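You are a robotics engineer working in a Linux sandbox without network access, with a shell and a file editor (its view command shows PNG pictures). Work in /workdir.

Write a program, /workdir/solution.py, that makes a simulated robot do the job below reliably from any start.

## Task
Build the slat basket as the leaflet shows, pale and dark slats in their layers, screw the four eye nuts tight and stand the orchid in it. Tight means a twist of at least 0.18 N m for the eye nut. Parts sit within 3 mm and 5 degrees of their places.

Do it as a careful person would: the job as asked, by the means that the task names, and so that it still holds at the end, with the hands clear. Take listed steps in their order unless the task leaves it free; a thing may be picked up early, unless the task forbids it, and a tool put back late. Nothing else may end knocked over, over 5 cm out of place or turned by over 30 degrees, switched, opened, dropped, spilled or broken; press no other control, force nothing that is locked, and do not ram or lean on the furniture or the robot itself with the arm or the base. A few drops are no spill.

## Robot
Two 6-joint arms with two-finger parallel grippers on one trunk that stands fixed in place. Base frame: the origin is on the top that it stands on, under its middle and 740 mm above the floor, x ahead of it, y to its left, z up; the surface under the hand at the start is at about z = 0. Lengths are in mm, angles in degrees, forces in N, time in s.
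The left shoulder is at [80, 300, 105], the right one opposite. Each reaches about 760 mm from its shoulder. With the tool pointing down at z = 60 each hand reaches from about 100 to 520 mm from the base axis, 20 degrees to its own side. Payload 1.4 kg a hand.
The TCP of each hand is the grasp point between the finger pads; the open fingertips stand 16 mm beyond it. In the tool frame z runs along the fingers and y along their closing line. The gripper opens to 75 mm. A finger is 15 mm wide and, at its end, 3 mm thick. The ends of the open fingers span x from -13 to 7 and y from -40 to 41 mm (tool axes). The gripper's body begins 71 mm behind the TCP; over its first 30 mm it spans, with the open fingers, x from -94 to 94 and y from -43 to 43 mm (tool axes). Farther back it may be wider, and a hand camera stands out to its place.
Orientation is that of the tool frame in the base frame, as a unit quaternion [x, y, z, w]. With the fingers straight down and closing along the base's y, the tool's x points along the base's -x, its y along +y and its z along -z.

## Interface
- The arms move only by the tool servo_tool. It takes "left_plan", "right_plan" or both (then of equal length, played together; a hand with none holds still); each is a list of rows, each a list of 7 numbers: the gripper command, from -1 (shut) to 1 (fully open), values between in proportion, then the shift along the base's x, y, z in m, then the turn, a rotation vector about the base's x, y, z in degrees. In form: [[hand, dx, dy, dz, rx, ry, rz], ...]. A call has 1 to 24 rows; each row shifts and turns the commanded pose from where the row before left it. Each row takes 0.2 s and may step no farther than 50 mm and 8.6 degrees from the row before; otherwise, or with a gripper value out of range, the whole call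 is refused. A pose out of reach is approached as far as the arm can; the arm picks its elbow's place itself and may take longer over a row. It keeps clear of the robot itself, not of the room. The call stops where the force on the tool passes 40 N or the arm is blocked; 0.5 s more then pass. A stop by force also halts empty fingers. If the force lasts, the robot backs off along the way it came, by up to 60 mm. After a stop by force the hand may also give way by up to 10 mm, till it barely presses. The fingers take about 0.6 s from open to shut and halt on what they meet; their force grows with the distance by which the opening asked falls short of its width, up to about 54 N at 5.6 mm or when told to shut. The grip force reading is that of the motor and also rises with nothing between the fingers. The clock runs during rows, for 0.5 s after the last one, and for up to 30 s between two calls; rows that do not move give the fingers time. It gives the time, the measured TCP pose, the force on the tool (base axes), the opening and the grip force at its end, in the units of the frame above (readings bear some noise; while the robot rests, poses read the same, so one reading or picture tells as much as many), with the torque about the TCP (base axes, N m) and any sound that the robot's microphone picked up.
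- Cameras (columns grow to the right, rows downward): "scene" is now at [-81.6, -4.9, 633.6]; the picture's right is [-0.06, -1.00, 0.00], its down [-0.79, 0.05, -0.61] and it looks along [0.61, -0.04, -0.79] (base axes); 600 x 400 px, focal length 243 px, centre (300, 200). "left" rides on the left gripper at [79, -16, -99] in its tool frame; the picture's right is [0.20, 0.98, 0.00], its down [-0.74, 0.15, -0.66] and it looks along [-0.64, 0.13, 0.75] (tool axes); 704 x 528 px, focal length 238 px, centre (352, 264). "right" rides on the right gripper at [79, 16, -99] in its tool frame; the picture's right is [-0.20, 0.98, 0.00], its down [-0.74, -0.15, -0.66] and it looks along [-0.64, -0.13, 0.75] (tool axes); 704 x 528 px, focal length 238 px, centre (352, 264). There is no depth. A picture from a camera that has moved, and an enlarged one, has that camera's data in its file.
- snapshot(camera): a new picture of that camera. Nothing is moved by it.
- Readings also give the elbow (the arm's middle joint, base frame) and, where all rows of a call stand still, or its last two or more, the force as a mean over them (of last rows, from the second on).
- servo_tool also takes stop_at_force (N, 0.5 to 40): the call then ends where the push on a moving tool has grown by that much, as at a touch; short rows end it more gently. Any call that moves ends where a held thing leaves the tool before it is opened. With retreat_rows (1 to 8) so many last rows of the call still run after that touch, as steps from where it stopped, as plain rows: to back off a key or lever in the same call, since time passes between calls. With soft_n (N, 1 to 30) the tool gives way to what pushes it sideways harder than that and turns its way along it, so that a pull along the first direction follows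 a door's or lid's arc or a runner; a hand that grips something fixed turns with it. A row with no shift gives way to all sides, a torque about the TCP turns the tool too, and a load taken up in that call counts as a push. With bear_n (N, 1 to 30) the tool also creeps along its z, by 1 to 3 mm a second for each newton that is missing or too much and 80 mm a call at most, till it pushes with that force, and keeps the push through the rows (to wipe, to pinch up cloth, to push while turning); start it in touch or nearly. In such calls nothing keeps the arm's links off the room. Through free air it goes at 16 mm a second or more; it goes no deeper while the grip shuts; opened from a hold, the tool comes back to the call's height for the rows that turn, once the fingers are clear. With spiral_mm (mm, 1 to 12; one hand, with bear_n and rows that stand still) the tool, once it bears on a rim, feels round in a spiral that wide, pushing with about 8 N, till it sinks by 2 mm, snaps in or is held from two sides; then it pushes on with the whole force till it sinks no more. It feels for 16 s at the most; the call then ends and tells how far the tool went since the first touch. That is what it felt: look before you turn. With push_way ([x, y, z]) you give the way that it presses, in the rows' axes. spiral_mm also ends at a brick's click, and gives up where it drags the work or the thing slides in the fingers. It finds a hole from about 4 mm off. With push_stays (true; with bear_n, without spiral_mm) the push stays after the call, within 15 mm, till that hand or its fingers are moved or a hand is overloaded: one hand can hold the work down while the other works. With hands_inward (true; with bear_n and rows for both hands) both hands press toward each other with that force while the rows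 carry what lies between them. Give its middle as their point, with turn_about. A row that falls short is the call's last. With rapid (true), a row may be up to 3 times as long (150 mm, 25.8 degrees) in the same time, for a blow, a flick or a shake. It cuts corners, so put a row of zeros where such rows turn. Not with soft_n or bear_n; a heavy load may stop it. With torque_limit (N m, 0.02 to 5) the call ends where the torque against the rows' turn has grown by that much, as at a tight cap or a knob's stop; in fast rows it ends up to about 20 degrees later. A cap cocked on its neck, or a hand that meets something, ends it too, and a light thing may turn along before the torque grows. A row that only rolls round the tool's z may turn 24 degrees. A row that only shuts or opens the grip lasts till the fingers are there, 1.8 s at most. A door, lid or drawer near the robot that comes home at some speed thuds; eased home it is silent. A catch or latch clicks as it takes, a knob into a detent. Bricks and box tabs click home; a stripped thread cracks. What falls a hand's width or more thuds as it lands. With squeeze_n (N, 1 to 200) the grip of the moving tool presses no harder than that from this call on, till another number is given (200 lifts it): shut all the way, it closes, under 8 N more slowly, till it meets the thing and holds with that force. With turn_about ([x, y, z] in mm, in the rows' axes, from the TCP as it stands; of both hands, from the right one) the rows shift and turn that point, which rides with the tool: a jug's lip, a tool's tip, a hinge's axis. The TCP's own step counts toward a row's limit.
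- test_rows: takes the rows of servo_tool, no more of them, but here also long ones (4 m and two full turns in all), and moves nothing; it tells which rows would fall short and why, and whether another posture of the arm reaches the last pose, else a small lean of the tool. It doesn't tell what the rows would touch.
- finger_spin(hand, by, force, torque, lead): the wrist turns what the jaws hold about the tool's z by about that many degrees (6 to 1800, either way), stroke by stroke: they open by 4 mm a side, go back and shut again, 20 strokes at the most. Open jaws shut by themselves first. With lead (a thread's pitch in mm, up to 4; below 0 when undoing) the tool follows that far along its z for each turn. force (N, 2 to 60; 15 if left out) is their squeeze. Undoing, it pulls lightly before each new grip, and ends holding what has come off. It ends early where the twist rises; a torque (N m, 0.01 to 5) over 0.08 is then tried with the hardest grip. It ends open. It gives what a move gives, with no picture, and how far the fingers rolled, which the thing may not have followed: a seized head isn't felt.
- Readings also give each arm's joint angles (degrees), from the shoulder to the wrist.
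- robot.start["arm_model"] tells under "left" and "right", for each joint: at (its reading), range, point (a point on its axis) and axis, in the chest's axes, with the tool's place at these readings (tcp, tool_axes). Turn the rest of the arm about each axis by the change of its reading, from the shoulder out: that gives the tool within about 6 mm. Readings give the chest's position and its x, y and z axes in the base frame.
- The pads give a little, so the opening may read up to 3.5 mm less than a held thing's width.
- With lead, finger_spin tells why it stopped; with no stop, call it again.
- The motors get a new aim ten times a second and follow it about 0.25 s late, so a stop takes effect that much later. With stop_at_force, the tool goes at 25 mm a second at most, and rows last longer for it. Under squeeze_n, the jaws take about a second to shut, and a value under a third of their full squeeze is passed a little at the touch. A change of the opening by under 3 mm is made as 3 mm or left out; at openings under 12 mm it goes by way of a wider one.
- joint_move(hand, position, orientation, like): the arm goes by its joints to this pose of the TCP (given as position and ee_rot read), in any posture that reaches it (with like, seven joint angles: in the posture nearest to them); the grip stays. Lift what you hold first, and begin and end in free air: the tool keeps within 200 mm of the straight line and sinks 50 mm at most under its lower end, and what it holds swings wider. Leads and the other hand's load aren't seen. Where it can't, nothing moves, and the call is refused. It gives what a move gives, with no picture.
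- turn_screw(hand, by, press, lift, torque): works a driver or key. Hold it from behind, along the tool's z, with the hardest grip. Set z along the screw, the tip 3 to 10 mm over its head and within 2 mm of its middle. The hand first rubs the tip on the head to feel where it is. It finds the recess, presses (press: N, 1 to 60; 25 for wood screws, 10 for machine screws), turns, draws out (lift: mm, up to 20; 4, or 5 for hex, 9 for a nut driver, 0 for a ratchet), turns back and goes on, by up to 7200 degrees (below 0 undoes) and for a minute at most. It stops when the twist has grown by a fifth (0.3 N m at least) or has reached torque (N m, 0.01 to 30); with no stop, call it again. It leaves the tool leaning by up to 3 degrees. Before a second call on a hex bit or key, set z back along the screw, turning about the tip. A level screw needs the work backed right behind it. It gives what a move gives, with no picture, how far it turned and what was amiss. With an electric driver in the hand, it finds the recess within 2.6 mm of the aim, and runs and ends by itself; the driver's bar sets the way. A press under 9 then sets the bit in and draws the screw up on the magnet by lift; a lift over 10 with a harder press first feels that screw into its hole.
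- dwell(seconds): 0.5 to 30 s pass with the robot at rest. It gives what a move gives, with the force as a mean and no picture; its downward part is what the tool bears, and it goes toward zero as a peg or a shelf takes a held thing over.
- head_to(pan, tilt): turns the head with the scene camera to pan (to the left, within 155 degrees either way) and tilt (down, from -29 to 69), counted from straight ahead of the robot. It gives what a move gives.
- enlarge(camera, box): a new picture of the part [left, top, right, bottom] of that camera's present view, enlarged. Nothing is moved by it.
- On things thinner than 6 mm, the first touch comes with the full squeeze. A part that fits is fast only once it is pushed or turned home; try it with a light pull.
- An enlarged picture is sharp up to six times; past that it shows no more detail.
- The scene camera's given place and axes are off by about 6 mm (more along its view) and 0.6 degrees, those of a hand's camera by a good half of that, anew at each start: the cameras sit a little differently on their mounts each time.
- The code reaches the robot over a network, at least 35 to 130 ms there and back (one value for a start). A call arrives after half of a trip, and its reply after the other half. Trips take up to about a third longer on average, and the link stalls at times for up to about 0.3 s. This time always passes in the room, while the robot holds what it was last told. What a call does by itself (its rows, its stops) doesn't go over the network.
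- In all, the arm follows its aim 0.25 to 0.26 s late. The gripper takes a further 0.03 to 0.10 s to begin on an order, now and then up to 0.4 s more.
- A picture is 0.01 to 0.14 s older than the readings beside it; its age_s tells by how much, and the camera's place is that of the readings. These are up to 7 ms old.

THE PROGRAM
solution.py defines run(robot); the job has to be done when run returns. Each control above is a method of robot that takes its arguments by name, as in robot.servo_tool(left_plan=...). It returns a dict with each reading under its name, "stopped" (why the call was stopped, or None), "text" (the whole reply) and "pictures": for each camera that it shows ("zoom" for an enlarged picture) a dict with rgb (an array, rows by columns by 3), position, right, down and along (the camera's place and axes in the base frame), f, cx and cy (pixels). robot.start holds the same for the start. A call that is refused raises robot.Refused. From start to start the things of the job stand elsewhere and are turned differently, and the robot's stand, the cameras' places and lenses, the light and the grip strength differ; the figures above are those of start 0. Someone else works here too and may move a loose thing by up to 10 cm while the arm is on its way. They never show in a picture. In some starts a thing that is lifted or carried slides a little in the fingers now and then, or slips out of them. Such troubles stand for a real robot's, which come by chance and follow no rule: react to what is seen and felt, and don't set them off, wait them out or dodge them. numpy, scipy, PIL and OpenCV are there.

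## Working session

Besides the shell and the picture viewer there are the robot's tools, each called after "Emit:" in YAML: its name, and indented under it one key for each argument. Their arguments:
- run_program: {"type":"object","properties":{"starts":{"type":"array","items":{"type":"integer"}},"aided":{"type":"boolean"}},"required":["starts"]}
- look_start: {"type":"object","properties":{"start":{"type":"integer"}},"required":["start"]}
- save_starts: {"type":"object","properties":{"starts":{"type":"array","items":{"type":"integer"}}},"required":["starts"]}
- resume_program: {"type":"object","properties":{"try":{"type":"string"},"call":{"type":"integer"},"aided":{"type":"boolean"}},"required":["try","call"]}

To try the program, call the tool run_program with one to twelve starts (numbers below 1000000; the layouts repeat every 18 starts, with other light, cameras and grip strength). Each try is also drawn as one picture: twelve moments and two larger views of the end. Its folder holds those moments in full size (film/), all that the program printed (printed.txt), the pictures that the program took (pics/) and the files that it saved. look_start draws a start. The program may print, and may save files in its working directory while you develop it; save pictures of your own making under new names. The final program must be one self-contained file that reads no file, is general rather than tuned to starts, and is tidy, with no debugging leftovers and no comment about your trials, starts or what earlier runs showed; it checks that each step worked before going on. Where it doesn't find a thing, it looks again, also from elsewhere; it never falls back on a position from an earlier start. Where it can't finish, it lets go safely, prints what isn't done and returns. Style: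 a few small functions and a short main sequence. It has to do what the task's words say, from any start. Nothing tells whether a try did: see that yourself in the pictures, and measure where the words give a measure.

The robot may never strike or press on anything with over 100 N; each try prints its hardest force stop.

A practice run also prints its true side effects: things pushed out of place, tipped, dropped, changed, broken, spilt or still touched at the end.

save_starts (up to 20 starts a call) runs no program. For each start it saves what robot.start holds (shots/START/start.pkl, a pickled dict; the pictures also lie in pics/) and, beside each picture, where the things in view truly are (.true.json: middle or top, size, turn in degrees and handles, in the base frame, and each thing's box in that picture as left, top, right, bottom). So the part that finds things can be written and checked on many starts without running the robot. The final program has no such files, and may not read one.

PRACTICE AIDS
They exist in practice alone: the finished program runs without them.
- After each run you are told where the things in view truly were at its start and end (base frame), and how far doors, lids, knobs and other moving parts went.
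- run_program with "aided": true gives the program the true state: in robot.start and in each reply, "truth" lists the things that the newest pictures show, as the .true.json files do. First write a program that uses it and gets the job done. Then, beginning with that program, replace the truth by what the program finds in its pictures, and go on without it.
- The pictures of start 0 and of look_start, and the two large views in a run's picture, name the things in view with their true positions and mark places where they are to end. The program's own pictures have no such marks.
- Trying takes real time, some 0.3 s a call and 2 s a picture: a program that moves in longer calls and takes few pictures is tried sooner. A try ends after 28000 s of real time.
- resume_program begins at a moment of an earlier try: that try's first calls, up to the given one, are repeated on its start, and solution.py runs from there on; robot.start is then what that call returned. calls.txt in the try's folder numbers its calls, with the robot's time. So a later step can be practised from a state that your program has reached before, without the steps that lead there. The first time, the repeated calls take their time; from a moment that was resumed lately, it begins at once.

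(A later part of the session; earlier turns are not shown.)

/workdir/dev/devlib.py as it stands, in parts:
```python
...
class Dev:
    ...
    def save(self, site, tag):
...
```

View /tmp/ends.png

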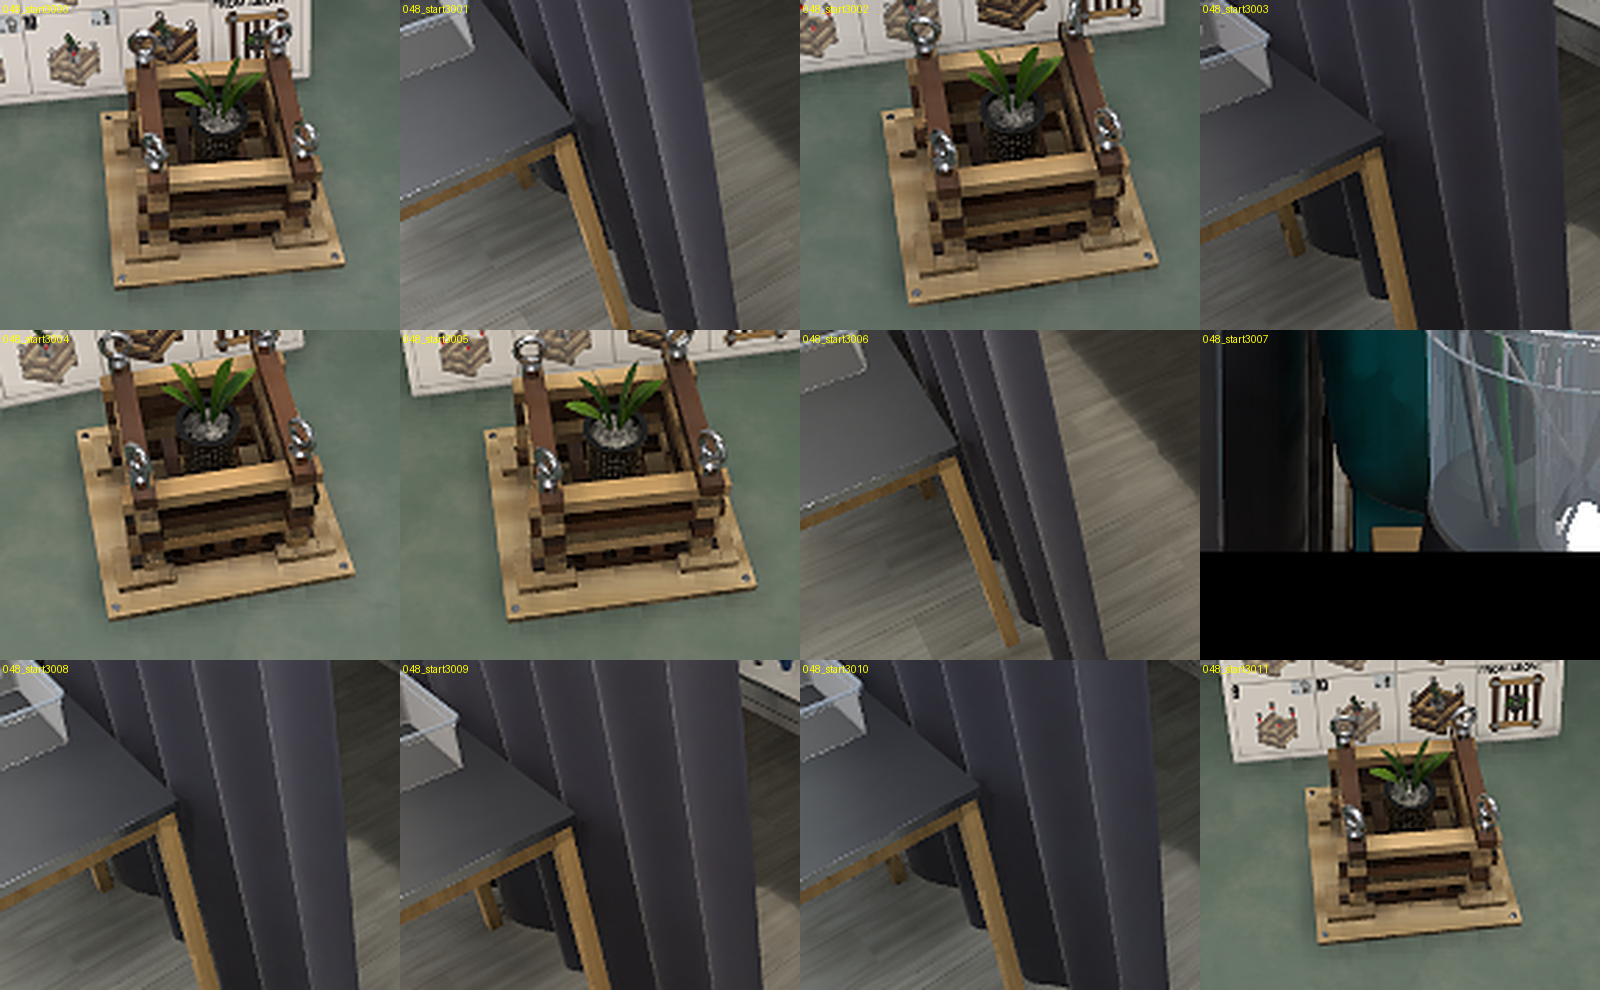

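View /workdir/runs/048_start3005/film.png

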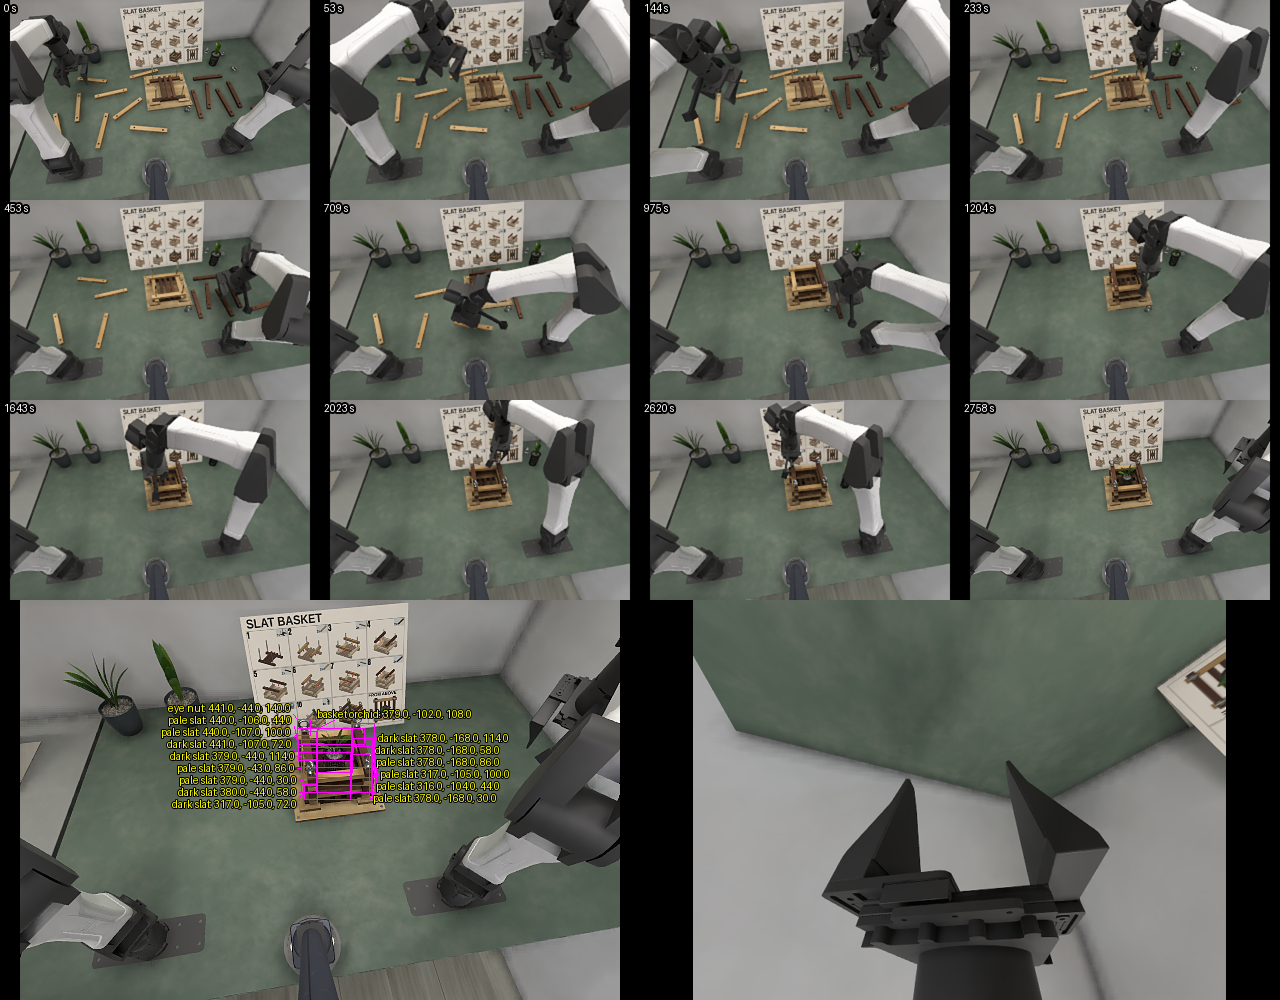

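```bash
cd /workdir; python3 - <<'E'
import glob,os
from PIL import Image,ImageDraw
W=Image.new('RGB',(2*704,2*528))
for k,(s,j) in enumerate([(3001,-2),(3001,-3),(3009,-2),(3009,-3)]):
    d=f'/workdir/runs/048_start{s}'
    fs=sorted(glob.glob(d+'/pics/*.png'),key=lambda f:int(os.path.basename(f).split('_')[0]))
    fs=[f for f in fs if 'scene' not in f]
    f=fs[j]; t=Image.open(f).convert('RGB').resize((704,528)); ImageDraw.Draw(t).text((3,3),f'{s} '+os.path.basename(f),fill=(255,255,0))
    W.paste(t,(k%2*704,k//2*528))
W.save('/tmp/ends.png')
E
```

```text
(no output)
```

View /tmp/ends.png

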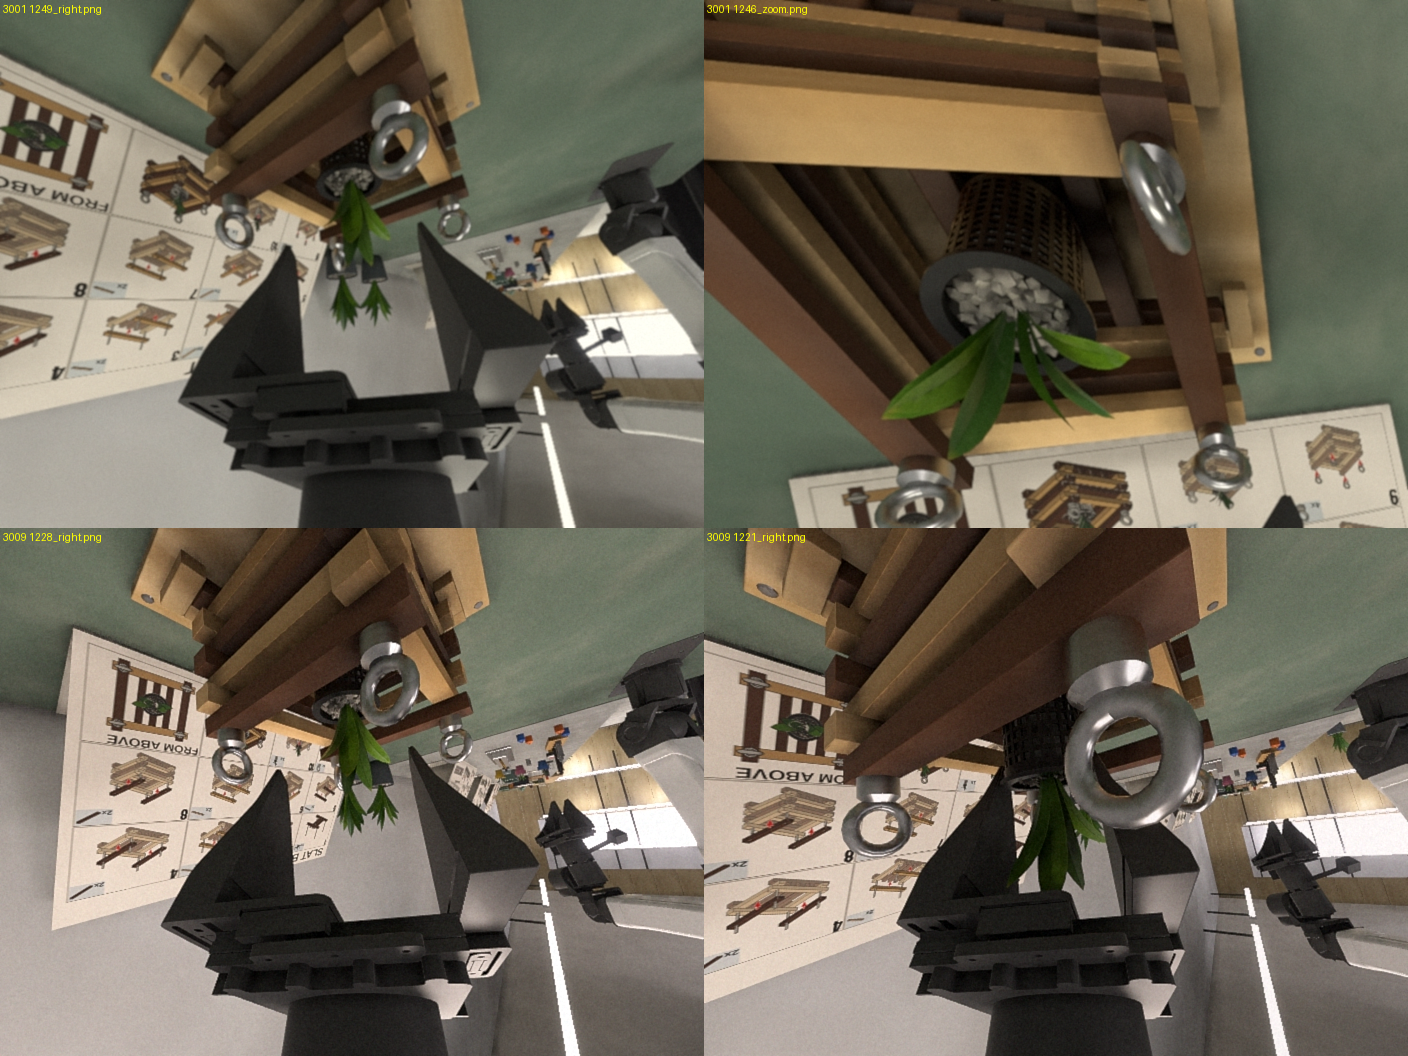

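Emit:
run_program:
  starts: [3012,3013,3015,3016,3017,3018,3023,3030,3031,3033,3034,3035]

```text
start 3012: the program ran to its end; ended at 2764 s after 1306 calls; force stops 0; side effects: none; picture: runs/049_start3012/film.png
truly, at the start (base frame, mm): pale slat middle [258.0, 35.0, 7.0], turned -165.0 degrees; pale slat middle [318.0, 120.0, 7.0], turned 18.0 degrees; pale slat middle [327.0, 199.0, 7.0], turned 6.0 degrees; dark slat middle [296.0, -275.0, 7.0], turned -3.0 degrees; dark slat middle [323.0, -317.0, 7.0], turned 0.0 degrees; dark slat middle [247.0, -371.0, 7.0], turned -7.0 degrees; dark slat middle [321.0, -469.0, 7.0], turned -155.0 degrees; pale slat middle [465.0, 303.0, 7.0], turned -145.0 degrees; pale slat middle [256.0, 386.0, 7.0], turned -101.0 degrees; pale slat middle [447.0, 101.0, 7.0], turned -84.0 degrees; pale slat middle [494.0, 127.0, 7.0], turned -88.0 degrees; dark slat middle [360.0, -557.0, 7.0], turned -7.0 degrees; dark slat middle [449.0, -361.0, 7.0], turned -88.0 degrees; basket orchid middle [558.0, -535.0, 72.0], turned -43.0 degrees; eye nut middle [378.0, -623.0, 7.0], turned -91.0 degrees; eye nut middle [503.0, -318.0, 7.0], turned 130.0 degrees
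truly, at the end (base frame, mm): pale slat middle [441.0, -106.0, 44.0], turned 89.0 degrees; pale slat middle [377.0, -168.0, 30.0], turned 179.0 degrees; pale slat middle [380.0, -42.0, 30.0], turned -1.0 degrees; pale slat middle [378.0, -168.0, 86.0], turned -1.0 degrees; dark slat middle [378.0, -168.0, 58.0], turned -1.0 degrees; dark slat middle [379.0, -44.0, 58.0], turned -1.0 degrees; dark slat middle [379.0, -44.0, 114.0], turned -1.0 degrees; dark slat middle [441.0, -107.0, 72.0], turned -91.0 degrees; pale slat middle [317.0, -104.0, 100.0], turned 89.0 degrees; pale slat middle [440.0, -107.0, 100.0], turned 89.0 degrees; pale slat middle [317.0, -103.0, 44.0], turned -91.0 degrees; pale slat middle [380.0, -43.0, 86.0], turned -1.0 degrees; dark slat middle [377.0, -167.0, 114.0], turned -1.0 degrees; dark slat middle [317.0, -105.0, 72.0], turned 89.0 degrees; basket orchid middle [380.0, -102.0, 108.0], turned 90.0 degrees; eye nut middle [317.0, -42.0, 140.0], turned 33.0 degrees
Trouble: the right arm was stopped: stopped in row 7 (right hand): the held thing left the tool; the commanded pose is now the measured one
Trouble: the right arm was stopped: stopped in row 9 (right hand): the held thing left the tool; the commanded pose is now the measured one

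start 3013: the program ran to its end; ended at 3031 s after 1439 calls; force stops 0; side effects: none; picture: runs/049_start3013/film.png
truly, at the start (base frame, mm): pale slat middle [333.0, 337.0, 7.0], turned -161.0 degrees; pale slat middle [303.0, 410.0, 7.0], turned -5.0 degrees; pale slat middle [306.0, 465.0, 7.0], turned -2.0 degrees; pale slat middle [323.0, 505.0, 7.0], turned -1.0 degrees; dark slat middle [264.0, 43.0, 7.0], turned -170.0 degrees; dark slat middle [305.0, -22.0, 7.0], turned 3.0 degrees; dark slat middle [311.0, -67.0, 7.0], turned 1.0 degrees; dark slat middle [320.0, -128.0, 7.0], turned 177.0 degrees; pale slat middle [188.0, 582.0, 7.0], turned -13.0 degrees; pale slat middle [164.0, 695.0, 7.0], turned -16.0 degrees; pale slat middle [492.0, 601.0, 7.0], turned 137.0 degrees; pale slat middle [471.0, 380.0, 7.0], turned -71.0 degrees; dark slat middle [164.0, -139.0, 7.0], turned 74.0 degrees; dark slat middle [443.0, -38.0, 7.0], turned -94.0 degrees; basket orchid middle [353.0, -289.0, 72.0], turned 89.0 degrees; eye nut middle [387.0, -171.0, 7.0], turned 160.0 degrees
truly, at the end (base frame, mm): pale slat middle [376.0, 134.0, 30.0], turned -180.0 degrees; pale slat middle [439.0, 195.0, 100.0], turned -90.0 degrees; pale slat middle [376.0, 258.0, 30.0], turned 0.0 degrees; pale slat middle [439.0, 196.0, 44.0], turned -90.0 degrees; dark slat middle [377.0, 133.0, 58.0], turned -180.0 degrees; dark slat middle [376.0, 257.0, 58.0], turned 0.0 degrees; dark slat middle [438.0, 195.0, 72.0], turned -90.0 degrees; dark slat middle [376.0, 133.0, 114.0], turned -180.0 degrees; pale slat middle [314.0, 195.0, 44.0], turned -90.0 degrees; pale slat middle [377.0, 257.0, 86.0], turned -180.0 degrees; pale slat middle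 [315.0, 195.0, 100.0], turned 90.0 degrees; pale slat middle [376.0, 132.0, 86.0], turned 0.0 degrees; dark slat middle [315.0, 195.0, 72.0], turned 90.0 degrees; dark slat middle [377.0, 257.0, 114.0], turned 0.0 degrees; basket orchid middle [167.0, -1.0, 72.0], turned -72.0 degrees; eye nut middle [315.0, 133.0, 140.0], turned -45.0 degrees
Trouble: the left arm was stopped: stopped in row 7 (left hand): the held thing left the tool; the commanded pose is now the measured one
Trouble: the left arm was stopped: stopped in row 4 (left hand): the held thing left the tool; the commanded pose is now the measured one
Trouble: no eye nut was found
Trouble: no eye nut was found
Trouble: no eye nut can be gripped
Trouble: no eye nut can be gripped
Trouble: no eye nut can be gripped
Trouble: no eye nut can be gripped
Trouble: no eye nut can be gripped
Trouble: no eye nut can be gripped
Gave up, as no eye nut can be gripped. Not done: screw on eye nut 4; stand the orchid in the basket; centre the orchid

start 3015: the program ran to its end; ended at 2246 s after 1117 calls; force stops 0; side effects: none; picture: runs/049_start3015/film.png
truly, at the start (base frame, mm): pale slat middle [212.0, -118.0, 7.0], turned 105.0 degrees; pale slat middle [289.0, 51.0, 7.0], turned -26.0 degrees; pale slat middle [298.0, 130.0, 7.0], turned 7.0 degrees; pale slat middle [335.0, 193.0, 7.0], turned -5.0 degrees; dark slat middle [239.0, -234.0, 7.0], turned 0.0 degrees; dark slat middle [280.0, -308.0, 7.0], turned 5.0 degrees; dark slat middle [293.0, -360.0, 7.0], turned -3.0 degrees; dark slat middle [284.0, -400.0, 7.0], turned 2.0 degrees; pale slat middle [425.0, 287.0, 7.0], turned -179.0 degrees; pale slat middle [455.0, 408.0, 7.0], turned 167.0 degrees; pale slat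 middle [444.0, 127.0, 7.0], turned -91.0 degrees; pale slat middle [491.0, 108.0, 7.0], turned -96.0 degrees; dark slat middle [253.0, -443.0, 7.0], turned 3.0 degrees; dark slat middle [427.0, -336.0, 7.0], turned -86.0 degrees; basket orchid middle [273.0, -564.0, 72.0], turned 111.0 degrees; eye nut middle [416.0, -230.0, 7.0], turned -85.0 degrees
truly, at the end (base frame, mm): pale slat middle [377.0, -167.0, 30.0], turned -1.0 degrees; pale slat middle [380.0, -43.0, 30.0], turned -2.0 degrees; pale slat middle [441.0, -107.0, 44.0], turned 89.0 degrees; pale slat middle [316.0, -103.0, 44.0], turned -91.0 degrees; dark slat middle [376.0, -168.0, 58.0], turned -1.0 degrees; dark slat middle [378.0, -167.0, 114.0], turned -1.0 degrees; dark slat middle [317.0, -105.0, 72.0], turned 89.0 degrees; dark slat middle [441.0, -107.0, 72.0], turned 89.0 degrees; pale slat middle [380.0, -44.0, 86.0], turned 179.0 degrees; pale slat middle [317.0, -105.0, 100.0], turned 89.0 degrees; pale slat middle [378.0, -168.0, 86.0], turned 179.0 degrees; pale slat middle [440.0, -107.0, 100.0], turned -91.0 degrees; dark slat middle [379.0, -44.0, 58.0], turned -1.0 degrees; dark slat middle [378.0, -44.0, 114.0], turned -1.0 degrees; basket orchid middle [379.0, -107.0, 108.0], turned -90.0 degrees; eye nut middle [315.0, -166.0, 140.0], turned 27.0 degrees

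start 3016: the program ran to its end; ended at 2442 s after 1186 calls; force stops 0; side effects: none; picture: runs/049_start3016/film.png
truly, at the start (base frame, mm): pale slat middle [302.0, 56.0, 7.0], turned -1.0 degrees; pale slat middle [254.0, 103.0, 7.0], turned 7.0 degrees; pale slat middle [323.0, 155.0, 7.0], turned -1.0 degrees; pale slat middle [237.0, 246.0, 7.0], turned 13.0 degrees; dark slat middle [322.0, -278.0, 7.0], turned 1.0 degrees; dark slat middle [333.0, -322.0, 7.0], turned 1.0 degrees; dark slat middle [310.0, -366.0, 7.0], turned 2.0 degrees; dark slat middle [285.0, -556.0, 7.0], turned 38.0 degrees; pale slat middle [379.0, 370.0, 7.0], turned 1.0 degrees; pale slat middle [271.0, 314.0, 7.0], turned -10.0 degrees; pale slat middle [453.0, 97.0, 7.0], turned -84.0 degrees; pale slat middle [498.0, 96.0, 7.0], turned -92.0 degrees; dark slat middle [323.0, -465.0, 7.0], turned 0.0 degrees; dark slat middle [490.0, -307.0, 7.0], turned -105.0 degrees; basket orchid middle [543.0, -492.0, 72.0], turned 18.0 degrees; eye nut middle [352.0, -422.0, 7.0], turned 16.0 degrees
truly, at the end (base frame, mm): pale slat middle [377.0, -167.0, 30.0], turned -1.0 degrees; pale slat middle [379.0, -43.0, 30.0], turned -1.0 degrees; pale slat middle [440.0, -107.0, 100.0], turned 90.0 degrees; pale slat middle [378.0, -168.0, 86.0], turned 179.0 degrees; dark slat middle [379.0, -44.0, 114.0], turned -1.0 degrees; dark slat middle [380.0, -43.0, 58.0], turned -1.0 degrees; dark slat middle [378.0, -168.0, 58.0], turned -1.0 degrees; dark slat middle [317.0, -105.0, 72.0], turned 89.0 degrees; pale slat middle [316.0, -104.0, 44.0], turned -90.0 degrees; pale slat middle [317.0, -103.0, 100.0], turned -91.0 degrees; pale slat middle [441.0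, -107.0, 44.0], turned -91.0 degrees; pale slat middle [380.0, -42.0, 86.0], turned -1.0 degrees; dark slat middle [441.0, -107.0, 72.0], turned 89.0 degrees; dark slat middle [378.0, -167.0, 114.0], turned 179.0 degrees; basket orchid middle [380.0, -102.0, 108.0], turned 91.0 degrees; eye nut middle [317.0, -42.0, 140.0], turned -150.0 degrees
Trouble: no clear way was found for the right arm

start 3017: the program ran to its end; ended at 2458 s after 1149 calls; force stops 0; side effects: none; picture: runs/049_start3017/film.png
truly, at the start (base frame, mm): pale slat middle [315.0, 57.0, 7.0], turned -8.0 degrees; pale slat middle [339.0, 102.0, 7.0], turned 0.0 degrees; pale slat middle [312.0, 159.0, 7.0], turned 1.0 degrees; pale slat middle [245.0, 204.0, 7.0], turned -5.0 degrees; dark slat middle [171.0, -156.0, 7.0], turned 28.0 degrees; dark slat middle [318.0, -287.0, 7.0], turned 12.0 degrees; dark slat middle [382.0, -360.0, 7.0], turned -180.0 degrees; dark slat middle [297.0, -433.0, 7.0], turned 9.0 degrees; pale slat middle [451.0, 333.0, 7.0], turned -84.0 degrees; pale slat middle [281.0, 399.0, 7.0], turned -94.0 degrees; pale slat middle [449.0, 101.0, 7.0], turned -87.0 degrees; pale slat middle [517.0, 134.0, 7.0], turned -90.0 degrees; dark slat middle [258.0, -541.0, 7.0], turned 171.0 degrees; dark slat middle [505.0, -538.0, 7.0], turned 174.0 degrees; basket orchid middle [461.0, -460.0, 72.0], turned -80.0 degrees; eye nut middle [503.0, -31.0, 7.0], turned -21.0 degrees
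truly, at the end (base frame, mm): pale slat middle [377.0, -168.0, 30.0], turned -1.0 degrees; pale slat middle [379.0, -42.0, 30.0], turned -1.0 degrees; pale slat middle [378.0, -168.0, 86.0], turned -1.0 degrees; pale slat middle [317.0, -103.0, 44.0], turned -90.0 degrees; dark slat middle [377.0, -167.0, 114.0], turned -1.0 degrees; dark slat middle [377.0, -168.0, 58.0], turned -1.0 degrees; dark slat middle [317.0, -105.0, 72.0], turned -91.0 degrees; dark slat middle [440.0, -107.0, 72.0], turned 89.0 degrees; pale slat middle [316.0, -104.0, 100.0], turned -91.0 degrees; pale slat middle [440.0, -106.0, 100.0], turned 89.0 degrees; pale slat middle [441.0, -105.0, 44.0], turned -91.0 degrees; pale slat middle [380.0, -42.0, 86.0], turned -1.0 degrees; dark slat middle [380.0, -44.0, 58.0], turned 179.0 degrees; dark slat middle [379.0, -44.0, 114.0], turned 179.0 degrees; basket orchid middle [379.0, -102.0, 108.0], turned 88.0 degrees; eye nut middle [315.0, -166.0, 140.0], turned 25.0 degrees

start 3018: the program ran to its end; ended at 2383 s after 1152 calls; force stops 0; side effects: none; picture: runs/049_start3018/film.png
truly, at the start (base frame, mm): pale slat middle [337.0, 155.0, 7.0], turned 170.0 degrees; pale slat middle [323.0, 105.0, 7.0], turned 1.0 degrees; pale slat middle [410.0, 374.0, 7.0], turned 155.0 degrees; pale slat middle [323.0, 205.0, 7.0], turned -1.0 degrees; dark slat middle [250.0, -250.0, 7.0], turned 16.0 degrees; dark slat middle [266.0, -315.0, 7.0], turned 3.0 degrees; dark slat middle [283.0, -367.0, 7.0], turned 2.0 degrees; dark slat middle [315.0, -409.0, 7.0], turned -2.0 degrees; pale slat middle [425.0, 264.0, 7.0], turned -8.0 degrees; pale slat middle [192.0, 298.0, 7.0], turned 49.0 degrees; pale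 slat middle [465.0, 135.0, 7.0], turned -93.0 degrees; pale slat middle [215.0, 34.0, 7.0], turned 18.0 degrees; dark slat middle [327.0, -550.0, 7.0], turned 92.0 degrees; dark slat middle [440.0, -357.0, 7.0], turned -80.0 degrees; basket orchid middle [656.0, -400.0, 72.0], turned -66.0 degrees; eye nut middle [191.0, -161.0, 7.0], turned 20.0 degrees
truly, at the end (base frame, mm): pale slat middle [440.0, -106.0, 44.0], turned 89.0 degrees; pale slat middle [379.0, -43.0, 30.0], turned -1.0 degrees; pale slat middle [439.0, -105.0, 100.0], turned 89.0 degrees; pale slat middle [316.0, -103.0, 44.0], turned -91.0 degrees; dark slat middle [378.0, -43.0, 114.0], turned 0.0 degrees; dark slat middle [376.0, -167.0, 114.0], turned 0.0 degrees; dark slat middle [377.0, -167.0, 58.0], turned -1.0 degrees; dark slat middle [379.0, -42.0, 58.0], turned -1.0 degrees; pale slat middle [379.0, -42.0, 86.0], turned -1.0 degrees; pale slat middle [315.0, -104.0, 100.0], turned -91.0 degrees; pale slat middle [377.0, -167.0, 86.0], turned 179.0 degrees; pale slat middle [377.0, -167.0, 30.0], turned -1.0 degrees; dark slat middle [440.0, -107.0, 72.0], turned -91.0 degrees; dark slat middle [316.0, -104.0, 72.0], turned 90.0 degrees; basket orchid middle [378.0, -102.0, 108.0], turned 90.0 degrees; eye nut middle [315.0, -166.0, 140.0], turned -140.0 degrees

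start 3023: the program ran to its end; ended at 2749 s after 1251 calls; force stops 0; side effects: none; picture: runs/049_start3023/film.png
truly, at the start (base frame, mm): pale slat middle [502.0, 277.0, 7.0], turned 74.0 degrees; pale slat middle [178.0, 9.0, 7.0], turned -104.0 degrees; pale slat middle [296.0, 93.0, 7.0], turned -55.0 degrees; pale slat middle [242.0, 396.0, 7.0], turned 21.0 degrees; dark slat middle [275.0, -234.0, 7.0], turned -2.0 degrees; dark slat middle [315.0, -303.0, 7.0], turned -15.0 degrees; dark slat middle [264.0, -368.0, 7.0], turned 6.0 degrees; dark slat middle [301.0, -433.0, 7.0], turned -1.0 degrees; pale slat middle [205.0, 205.0, 7.0], turned -10.0 degrees; pale slat middle [340.0, 326.0, 7.0], turned 4.0 degrees; pale slat middle [396.0, 173.0, 7.0], turned -82.0 degrees; pale slat middle [505.0, -1.0, 7.0], turned 102.0 degrees; dark slat middle [217.0, -558.0, 7.0], turned 99.0 degrees; dark slat middle [428.0, -340.0, 7.0], turned -90.0 degrees; basket orchid middle [535.0, -407.0, 72.0], turned -17.0 degrees; eye nut middle [642.0, -406.0, 7.0], turned -126.0 degrees
truly, at the end (base frame, mm): pale slat middle [378.0, -43.0, 86.0], turned -1.0 degrees; pale slat middle [376.0, -168.0, 30.0], turned 179.0 degrees; pale slat middle [378.0, -43.0, 30.0], turned 179.0 degrees; pale slat middle [315.0, -105.0, 100.0], turned -91.0 degrees; dark slat middle [379.0, -43.0, 114.0], turned -1.0 degrees; dark slat middle [379.0, -44.0, 58.0], turned -1.0 degrees; dark slat middle [376.0, -168.0, 58.0], turned -1.0 degrees; dark slat middle [439.0, -107.0, 72.0], turned 89.0 degrees; pale slat middle [439.0, -107.0, 100.0], turned 89.0 degrees; pale slat middle [316.0, -103.0, 44.0], turned -91.0 degrees; pale slat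 middle [440.0, -107.0, 44.0], turned -91.0 degrees; pale slat middle [376.0, -167.0, 86.0], turned -1.0 degrees; dark slat middle [316.0, -105.0, 72.0], turned -91.0 degrees; dark slat middle [376.0, -167.0, 114.0], turned 179.0 degrees; basket orchid middle [378.0, -102.0, 108.0], turned 91.0 degrees; eye nut middle [441.0, -44.0, 140.0], turned 79.0 degrees
Trouble: no eye nut can be gripped
Trouble: no eye nut can be gripped

start 3030: the program ran to its end; ended at 2616 s after 1247 calls; force stops 0; side effects: none; picture: runs/049_start3030/film.png
truly, at the start (base frame, mm): pale slat middle [191.0, -164.0, 7.0], turned 70.0 degrees; pale slat middle [258.0, 35.0, 7.0], turned -165.0 degrees; pale slat middle [318.0, 120.0, 7.0], turned 18.0 degrees; pale slat middle [327.0, 199.0, 7.0], turned 6.0 degrees; dark slat middle [296.0, -275.0, 7.0], turned -3.0 degrees; dark slat middle [323.0, -317.0, 7.0], turned 0.0 degrees; dark slat middle [247.0, -371.0, 7.0], turned -7.0 degrees; dark slat middle [321.0, -469.0, 7.0], turned -155.0 degrees; pale slat middle [465.0, 303.0, 7.0], turned -145.0 degrees; pale slat middle [256.0, 386.0, 7.0], turned -101.0 degrees; pale slat middle [447.0, 101.0, 7.0], turned -84.0 degrees; pale slat middle [494.0, 127.0, 7.0], turned -88.0 degrees; dark slat middle [360.0, -557.0, 7.0], turned -7.0 degrees; dark slat middle [449.0, -361.0, 7.0], turned -88.0 degrees; basket orchid middle [558.0, -535.0, 72.0], turned -43.0 degrees; eye nut middle [378.0, -623.0, 7.0], turned -91.0 degrees
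truly, at the end (base frame, mm): pale slat middle [441.0, -106.0, 44.0], turned 89.0 degrees; pale slat middle [378.0, -168.0, 30.0], turned 179.0 degrees; pale slat middle [379.0, -44.0, 30.0], turned -1.0 degrees; pale slat middle [377.0, -168.0, 86.0], turned -1.0 degrees; dark slat middle [378.0, -168.0, 58.0], turned -1.0 degrees; dark slat middle [380.0, -43.0, 58.0], turned -1.0 degrees; dark slat middle [379.0, -42.0, 114.0], turned -1.0 degrees; dark slat middle [441.0, -107.0, 72.0], turned -91.0 degrees; pale slat middle [317.0, -104.0, 100.0], turned 89.0 degrees; pale slat middle [441.0, -105.0, 100.0], turned 89.0 degrees; pale slat middle [317.0, -104.0, 44.0], turned -91.0 degrees; pale slat middle [380.0, -43.0, 86.0], turned 0.0 degrees; dark slat middle [378.0, -168.0, 114.0], turned 0.0 degrees; dark slat middle [317.0, -105.0, 72.0], turned 89.0 degrees; basket orchid middle [378.0, -102.0, 108.0], turned 89.0 degrees; eye nut middle [317.0, -42.0, 140.0], turned -71.0 degrees
Trouble: the right arm was stopped: stopped in row 7 (right hand): the held thing left the tool; the commanded pose is now the measured one
Trouble: the right arm is held up
Trouble: the right arm is held up

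start 3031: the program ran to its end; ended at 2557 s after 1185 calls; force stops 0; side effects: none; picture: runs/049_start3031/film.png
truly, at the start (base frame, mm): pale slat middle [333.0, 337.0, 7.0], turned -161.0 degrees; pale slat middle [303.0, 410.0, 7.0], turned -5.0 degrees; pale slat middle [306.0, 465.0, 7.0], turned -2.0 degrees; pale slat middle [323.0, 505.0, 7.0], turned -1.0 degrees; dark slat middle [264.0, 43.0, 7.0], turned -170.0 degrees; dark slat middle [305.0, -22.0, 7.0], turned 3.0 degrees; dark slat middle [311.0, -67.0, 7.0], turned 1.0 degrees; dark slat middle [320.0, -128.0, 7.0], turned 177.0 degrees; pale slat middle [188.0, 582.0, 7.0], turned -13.0 degrees; pale slat middle [164.0, 695.0, 7.0], turned -16.0 degrees; pale slat middle [492.0, 601.0, 7.0], turned 137.0 degrees; pale slat middle [471.0, 380.0, 7.0], turned -71.0 degrees; dark slat middle [164.0, -139.0, 7.0], turned 74.0 degrees; dark slat middle [443.0, -38.0, 7.0], turned -94.0 degrees; basket orchid middle [353.0, -289.0, 72.0], turned 89.0 degrees; eye nut middle [387.0, -171.0, 7.0], turned 160.0 degrees
truly, at the end (base frame, mm): pale slat middle [379.0, 258.0, 30.0], turned 179.0 degrees; pale slat middle [377.0, 134.0, 30.0], turned -1.0 degrees; pale slat middle [441.0, 195.0, 44.0], turned -91.0 degrees; pale slat middle [377.0, 134.0, 86.0], turned -1.0 degrees; dark slat middle [377.0, 134.0, 58.0], turned 179.0 degrees; dark slat middle [378.0, 258.0, 58.0], turned -1.0 degrees; dark slat middle [440.0, 195.0, 72.0], turned -91.0 degrees; dark slat middle [377.0, 133.0, 114.0], turned 179.0 degrees; pale slat middle [316.0, 197.0, 44.0], turned -91.0 degrees; pale slat middle [440.0, 194.0, 100.0], turned 89.0 degrees; pale slat middle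 [316.0, 197.0, 100.0], turned 89.0 degrees; pale slat middle [379.0, 257.0, 86.0], turned -1.0 degrees; dark slat middle [317.0, 197.0, 72.0], turned 89.0 degrees; dark slat middle [378.0, 257.0, 114.0], turned -1.0 degrees; basket orchid middle [377.0, 197.0, 108.0], turned 89.0 degrees; eye nut middle [315.0, 134.0, 140.0], turned 129.0 degrees

start 3033: the program ran to its end; ended at 2232 s after 1108 calls; force stops 0; side effects: none; picture: runs/049_start3033/film.png
truly, at the start (base frame, mm): pale slat middle [212.0, -118.0, 7.0], turned 105.0 degrees; pale slat middle [289.0, 51.0, 7.0], turned -26.0 degrees; pale slat middle [298.0, 130.0, 7.0], turned 7.0 degrees; pale slat middle [335.0, 193.0, 7.0], turned -5.0 degrees; dark slat middle [239.0, -234.0, 7.0], turned 0.0 degrees; dark slat middle [280.0, -308.0, 7.0], turned 5.0 degrees; dark slat middle [293.0, -360.0, 7.0], turned -3.0 degrees; dark slat middle [284.0, -400.0, 7.0], turned 2.0 degrees; pale slat middle [425.0, 287.0, 7.0], turned -179.0 degrees; pale slat middle [455.0, 408.0, 7.0], turned 167.0 degrees; pale slat middle [444.0, 127.0, 7.0], turned -91.0 degrees; pale slat middle [491.0, 108.0, 7.0], turned -96.0 degrees; dark slat middle [253.0, -443.0, 7.0], turned 3.0 degrees; dark slat middle [427.0, -336.0, 7.0], turned -86.0 degrees; basket orchid middle [273.0, -564.0, 72.0], turned 111.0 degrees; eye nut middle [416.0, -230.0, 7.0], turned -85.0 degrees
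truly, at the end (base frame, mm): pale slat middle [377.0, -168.0, 30.0], turned -1.0 degrees; pale slat middle [380.0, -43.0, 30.0], turned -1.0 degrees; pale slat middle [440.0, -107.0, 44.0], turned 89.0 degrees; pale slat middle [316.0, -103.0, 44.0], turned -91.0 degrees; dark slat middle [376.0, -168.0, 58.0], turned -1.0 degrees; dark slat middle [377.0, -168.0, 114.0], turned -1.0 degrees; dark slat middle [317.0, -105.0, 72.0], turned 89.0 degrees; dark slat middle [440.0, -107.0, 72.0], turned 89.0 degrees; pale slat middle [440.0, -106.0, 100.0], turned 89.0 degrees; pale slat middle [316.0, -103.0, 100.0], turned 89.0 degrees; pale slat middle [380.0, -42.0, 86.0], turned -1.0 degrees; pale slat middle [377.0, -168.0, 86.0], turned 179.0 degrees; dark slat middle [380.0, -44.0, 58.0], turned -1.0 degrees; dark slat middle [378.0, -44.0, 114.0], turned -1.0 degrees; basket orchid middle [378.0, -110.0, 108.0], turned -90.0 degrees; eye nut middle [315.0, -166.0, 140.0], turned 30.0 degrees

start 3034: the program ran to its end; ended at 2380 s after 1155 calls; force stops 0; side effects: none; picture: runs/049_start3034/film.png
truly, at the start (base frame, mm): pale slat middle [302.0, 56.0, 7.0], turned -1.0 degrees; pale slat middle [254.0, 103.0, 7.0], turned 7.0 degrees; pale slat middle [323.0, 155.0, 7.0], turned -1.0 degrees; pale slat middle [237.0, 246.0, 7.0], turned 13.0 degrees; dark slat middle [322.0, -278.0, 7.0], turned 1.0 degrees; dark slat middle [333.0, -322.0, 7.0], turned 1.0 degrees; dark slat middle [310.0, -366.0, 7.0], turned 2.0 degrees; dark slat middle [285.0, -556.0, 7.0], turned 38.0 degrees; pale slat middle [379.0, 370.0, 7.0], turned 1.0 degrees; pale slat middle [271.0, 314.0, 7.0], turned -10.0 degrees; pale slat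 middle [453.0, 97.0, 7.0], turned -84.0 degrees; pale slat middle [498.0, 96.0, 7.0], turned -92.0 degrees; dark slat middle [323.0, -465.0, 7.0], turned 0.0 degrees; dark slat middle [490.0, -307.0, 7.0], turned -105.0 degrees; basket orchid middle [543.0, -492.0, 72.0], turned 18.0 degrees; eye nut middle [313.0, -237.0, 7.0], turned -34.0 degrees
truly, at the end (base frame, mm): pale slat middle [377.0, -168.0, 30.0], turned -1.0 degrees; pale slat middle [379.0, -43.0, 30.0], turned -2.0 degrees; pale slat middle [377.0, -168.0, 86.0], turned -1.0 degrees; pale slat middle [440.0, -107.0, 100.0], turned 89.0 degrees; dark slat middle [380.0, -44.0, 114.0], turned -1.0 degrees; dark slat middle [380.0, -44.0, 58.0], turned -1.0 degrees; dark slat middle [377.0, -168.0, 58.0], turned -1.0 degrees; dark slat middle [317.0, -105.0, 72.0], turned 89.0 degrees; pale slat middle [379.0, -43.0, 86.0], turned -1.0 degrees; pale slat middle [316.0, -104.0, 100.0], turned -91.0 degrees; pale slat middle [316.0, -104.0, 44.0], turned -91.0 degrees; pale slat middle [440.0, -106.0, 44.0], turned -91.0 degrees; dark slat middle [439.0, -107.0, 72.0], turned 89.0 degrees; dark slat middle [377.0, -167.0, 114.0], turned 179.0 degrees; basket orchid middle [378.0, -103.0, 108.0], turned 91.0 degrees; eye nut middle [317.0, -42.0, 140.0], turned -147.0 degrees

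start 3035: the program ran to its end; ended at 2383 s after 1164 calls; force stops 0; side effects: none; picture: runs/049_start3035/film.png
truly, at the start (base frame, mm): pale slat middle [315.0, 57.0, 7.0], turned -8.0 degrees; pale slat middle [339.0, 102.0, 7.0], turned 0.0 degrees; pale slat middle [312.0, 159.0, 7.0], turned 1.0 degrees; pale slat middle [245.0, 204.0, 7.0], turned -5.0 degrees; dark slat middle [171.0, -156.0, 7.0], turned 28.0 degrees; dark slat middle [318.0, -287.0, 7.0], turned 12.0 degrees; dark slat middle [382.0, -360.0, 7.0], turned -180.0 degrees; dark slat middle [297.0, -433.0, 7.0], turned 9.0 degrees; pale slat middle [451.0, 333.0, 7.0], turned -84.0 degrees; pale slat middle [281.0, 399.0, 7.0], turned -94.0 degrees; pale slat middle [449.0, 101.0, 7.0], turned -87.0 degrees; pale slat middle [517.0, 134.0, 7.0], turned -90.0 degrees; dark slat middle [258.0, -541.0, 7.0], turned 171.0 degrees; dark slat middle [505.0, -538.0, 7.0], turned 174.0 degrees; basket orchid middle [461.0, -460.0, 72.0], turned -80.0 degrees; eye nut middle [503.0, -31.0, 7.0], turned -21.0 degrees
truly, at the end (base frame, mm): pale slat middle [377.0, -168.0, 30.0], turned -1.0 degrees; pale slat middle [380.0, -44.0, 30.0], turned -1.0 degrees; pale slat middle [378.0, -168.0, 86.0], turned -1.0 degrees; pale slat middle [316.0, -103.0, 44.0], turned -90.0 degrees; dark slat middle [376.0, -168.0, 114.0], turned -1.0 degrees; dark slat middle [378.0, -168.0, 58.0], turned -1.0 degrees; dark slat middle [317.0, -105.0, 72.0], turned -91.0 degrees; dark slat middle [378.0, -44.0, 58.0], turned -1.0 degrees; pale slat middle [317.0, -105.0, 100.0], turned -91.0 degrees; pale slat middle [380.0, -43.0, 86.0], turned 179.0 degrees; pale slat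 middle [441.0, -106.0, 44.0], turned -91.0 degrees; pale slat middle [440.0, -106.0, 100.0], turned -91.0 degrees; dark slat middle [440.0, -107.0, 72.0], turned -91.0 degrees; dark slat middle [380.0, -44.0, 114.0], turned 179.0 degrees; basket orchid middle [378.0, -102.0, 108.0], turned 90.0 degrees; eye nut middle [315.0, -166.0, 140.0], turned 34.0 degrees
Trouble: the right arm was stopped: stopped in row 11 (right hand): the held thing left the tool; the commanded pose is now the measured one
Trouble: the right arm was stopped: stopped in row 8 (right hand): the held thing left the tool; the commanded pose is now the measured one
```

```bash
cd /workdir; cmp solution.py dev/final_048.py && echo same; ls runs/049_start3013/pics | wc -l; ls runs/049_start3013/pics/*.png | sed 's/.*\///' | sort -n | tail -150 | tr '\n' ' '; tail -3 runs/049_start3013/calls.txt
```

```text
same
784
1187_zoom.png 1189_left.png 1191_zoom.png 1194_left.png 1196_zoom.png 1198_left.png 1200_zoom.png 1202_left.png 1204_zoom.png 1207_right.png 1209_zoom.png 1211_right.png 1213_zoom.png 1215_right.png 1217_zoom.png 1219_zoom.png 1225_left.png 1228_left.png 1230_zoom.png 1232_zoom.png 1234_left.png 1236_zoom.png 1238_zoom.png 1240_left.png 1242_zoom.png 1245_left.png 1247_zoom.png 1249_left.png 1251_zoom.png 1253_left.png 1255_zoom.png 1258_right.png 1260_zoom.png 1262_right.png 1264_zoom.png 1266_right.png 1268_zoom.png 1270_right.png 1272_zoom.png 1275_left.png 1277_zoom.png 1279_zoom.png 1282_left.png 1284_zoom.png 1286_zoom.png 1288_left.png 1290_zoom.png 1293_left.png 1295_zoom.png 1297_left.png 1299_zoom.png 1301_left.png 1303_zoom.png 1306_right.png 1308_zoom.png 1310_right.png 1312_zoom.png 1314_right.png 1316_zoom.png 1318_right.png 1320_zoom.png 1324_left.png 1326_left.png 1329_left.png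 1332_zoom.png 1334_zoom.png 1336_left.png 1338_zoom.png 1340_zoom.png 1342_left.png 1344_zoom.png 1347_left.png 1349_zoom.png 1351_left.png 1353_zoom.png 1355_left.png 1357_zoom.png 1360_right.png 1362_zoom.png 1364_right.png 1366_zoom.png 1368_right.png 1370_zoom.png 1372_zoom.png 1375_left.png 1377_zoom.png 1379_zoom.png 1381_left.png 1383_zoom.png 1385_zoom.png 1387_left.png 1389_zoom.png 1392_left.png 1394_zoom.png 1397_left.png 1399_zoom.png 1401_left.png 1403_zoom.png 1406_right.png 1408_zoom.png 1410_right.png 1412_zoom.png 1414_right.png 1416_zoom.png 1418_right.png 1420_zoom.png 1423_left.png 1425_zoom.png 1427_zoom.png 1429_left.png 1431_zoom.png 1433_zoom.png 1435_left.png 1437_zoom.png 1440_left.png 1442_zoom.png 1444_left.png 1446_zoom.png 1448_left.png 1450_zoom.png 1453_right.png 1455_zoom.png 1457_right.png 1459_zoom.png 1461_right.png 1463_zoom.png 1465_right.png 1468_zoom.png 1471_left.png 1473_zoom.png 1475_zoom.png 1477_left.png 1479_zoom.png 1481_zoom.png 1483_left.png 1485_zoom.png 1488_left.png 1490_zoom.png 1492_left.png 1494_zoom.png 1496_left.png 1498_zoom.png 1501_right.png 1503_zoom.png 1505_right.png 1507_zoom.png 1509_right.png 1511_zoom.png 1513_right.png 1515_zoom.png 1437 3021.0 s servo_tool
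1438 3021.0 s enlarge
1439 3031.3 s servo_tool
```

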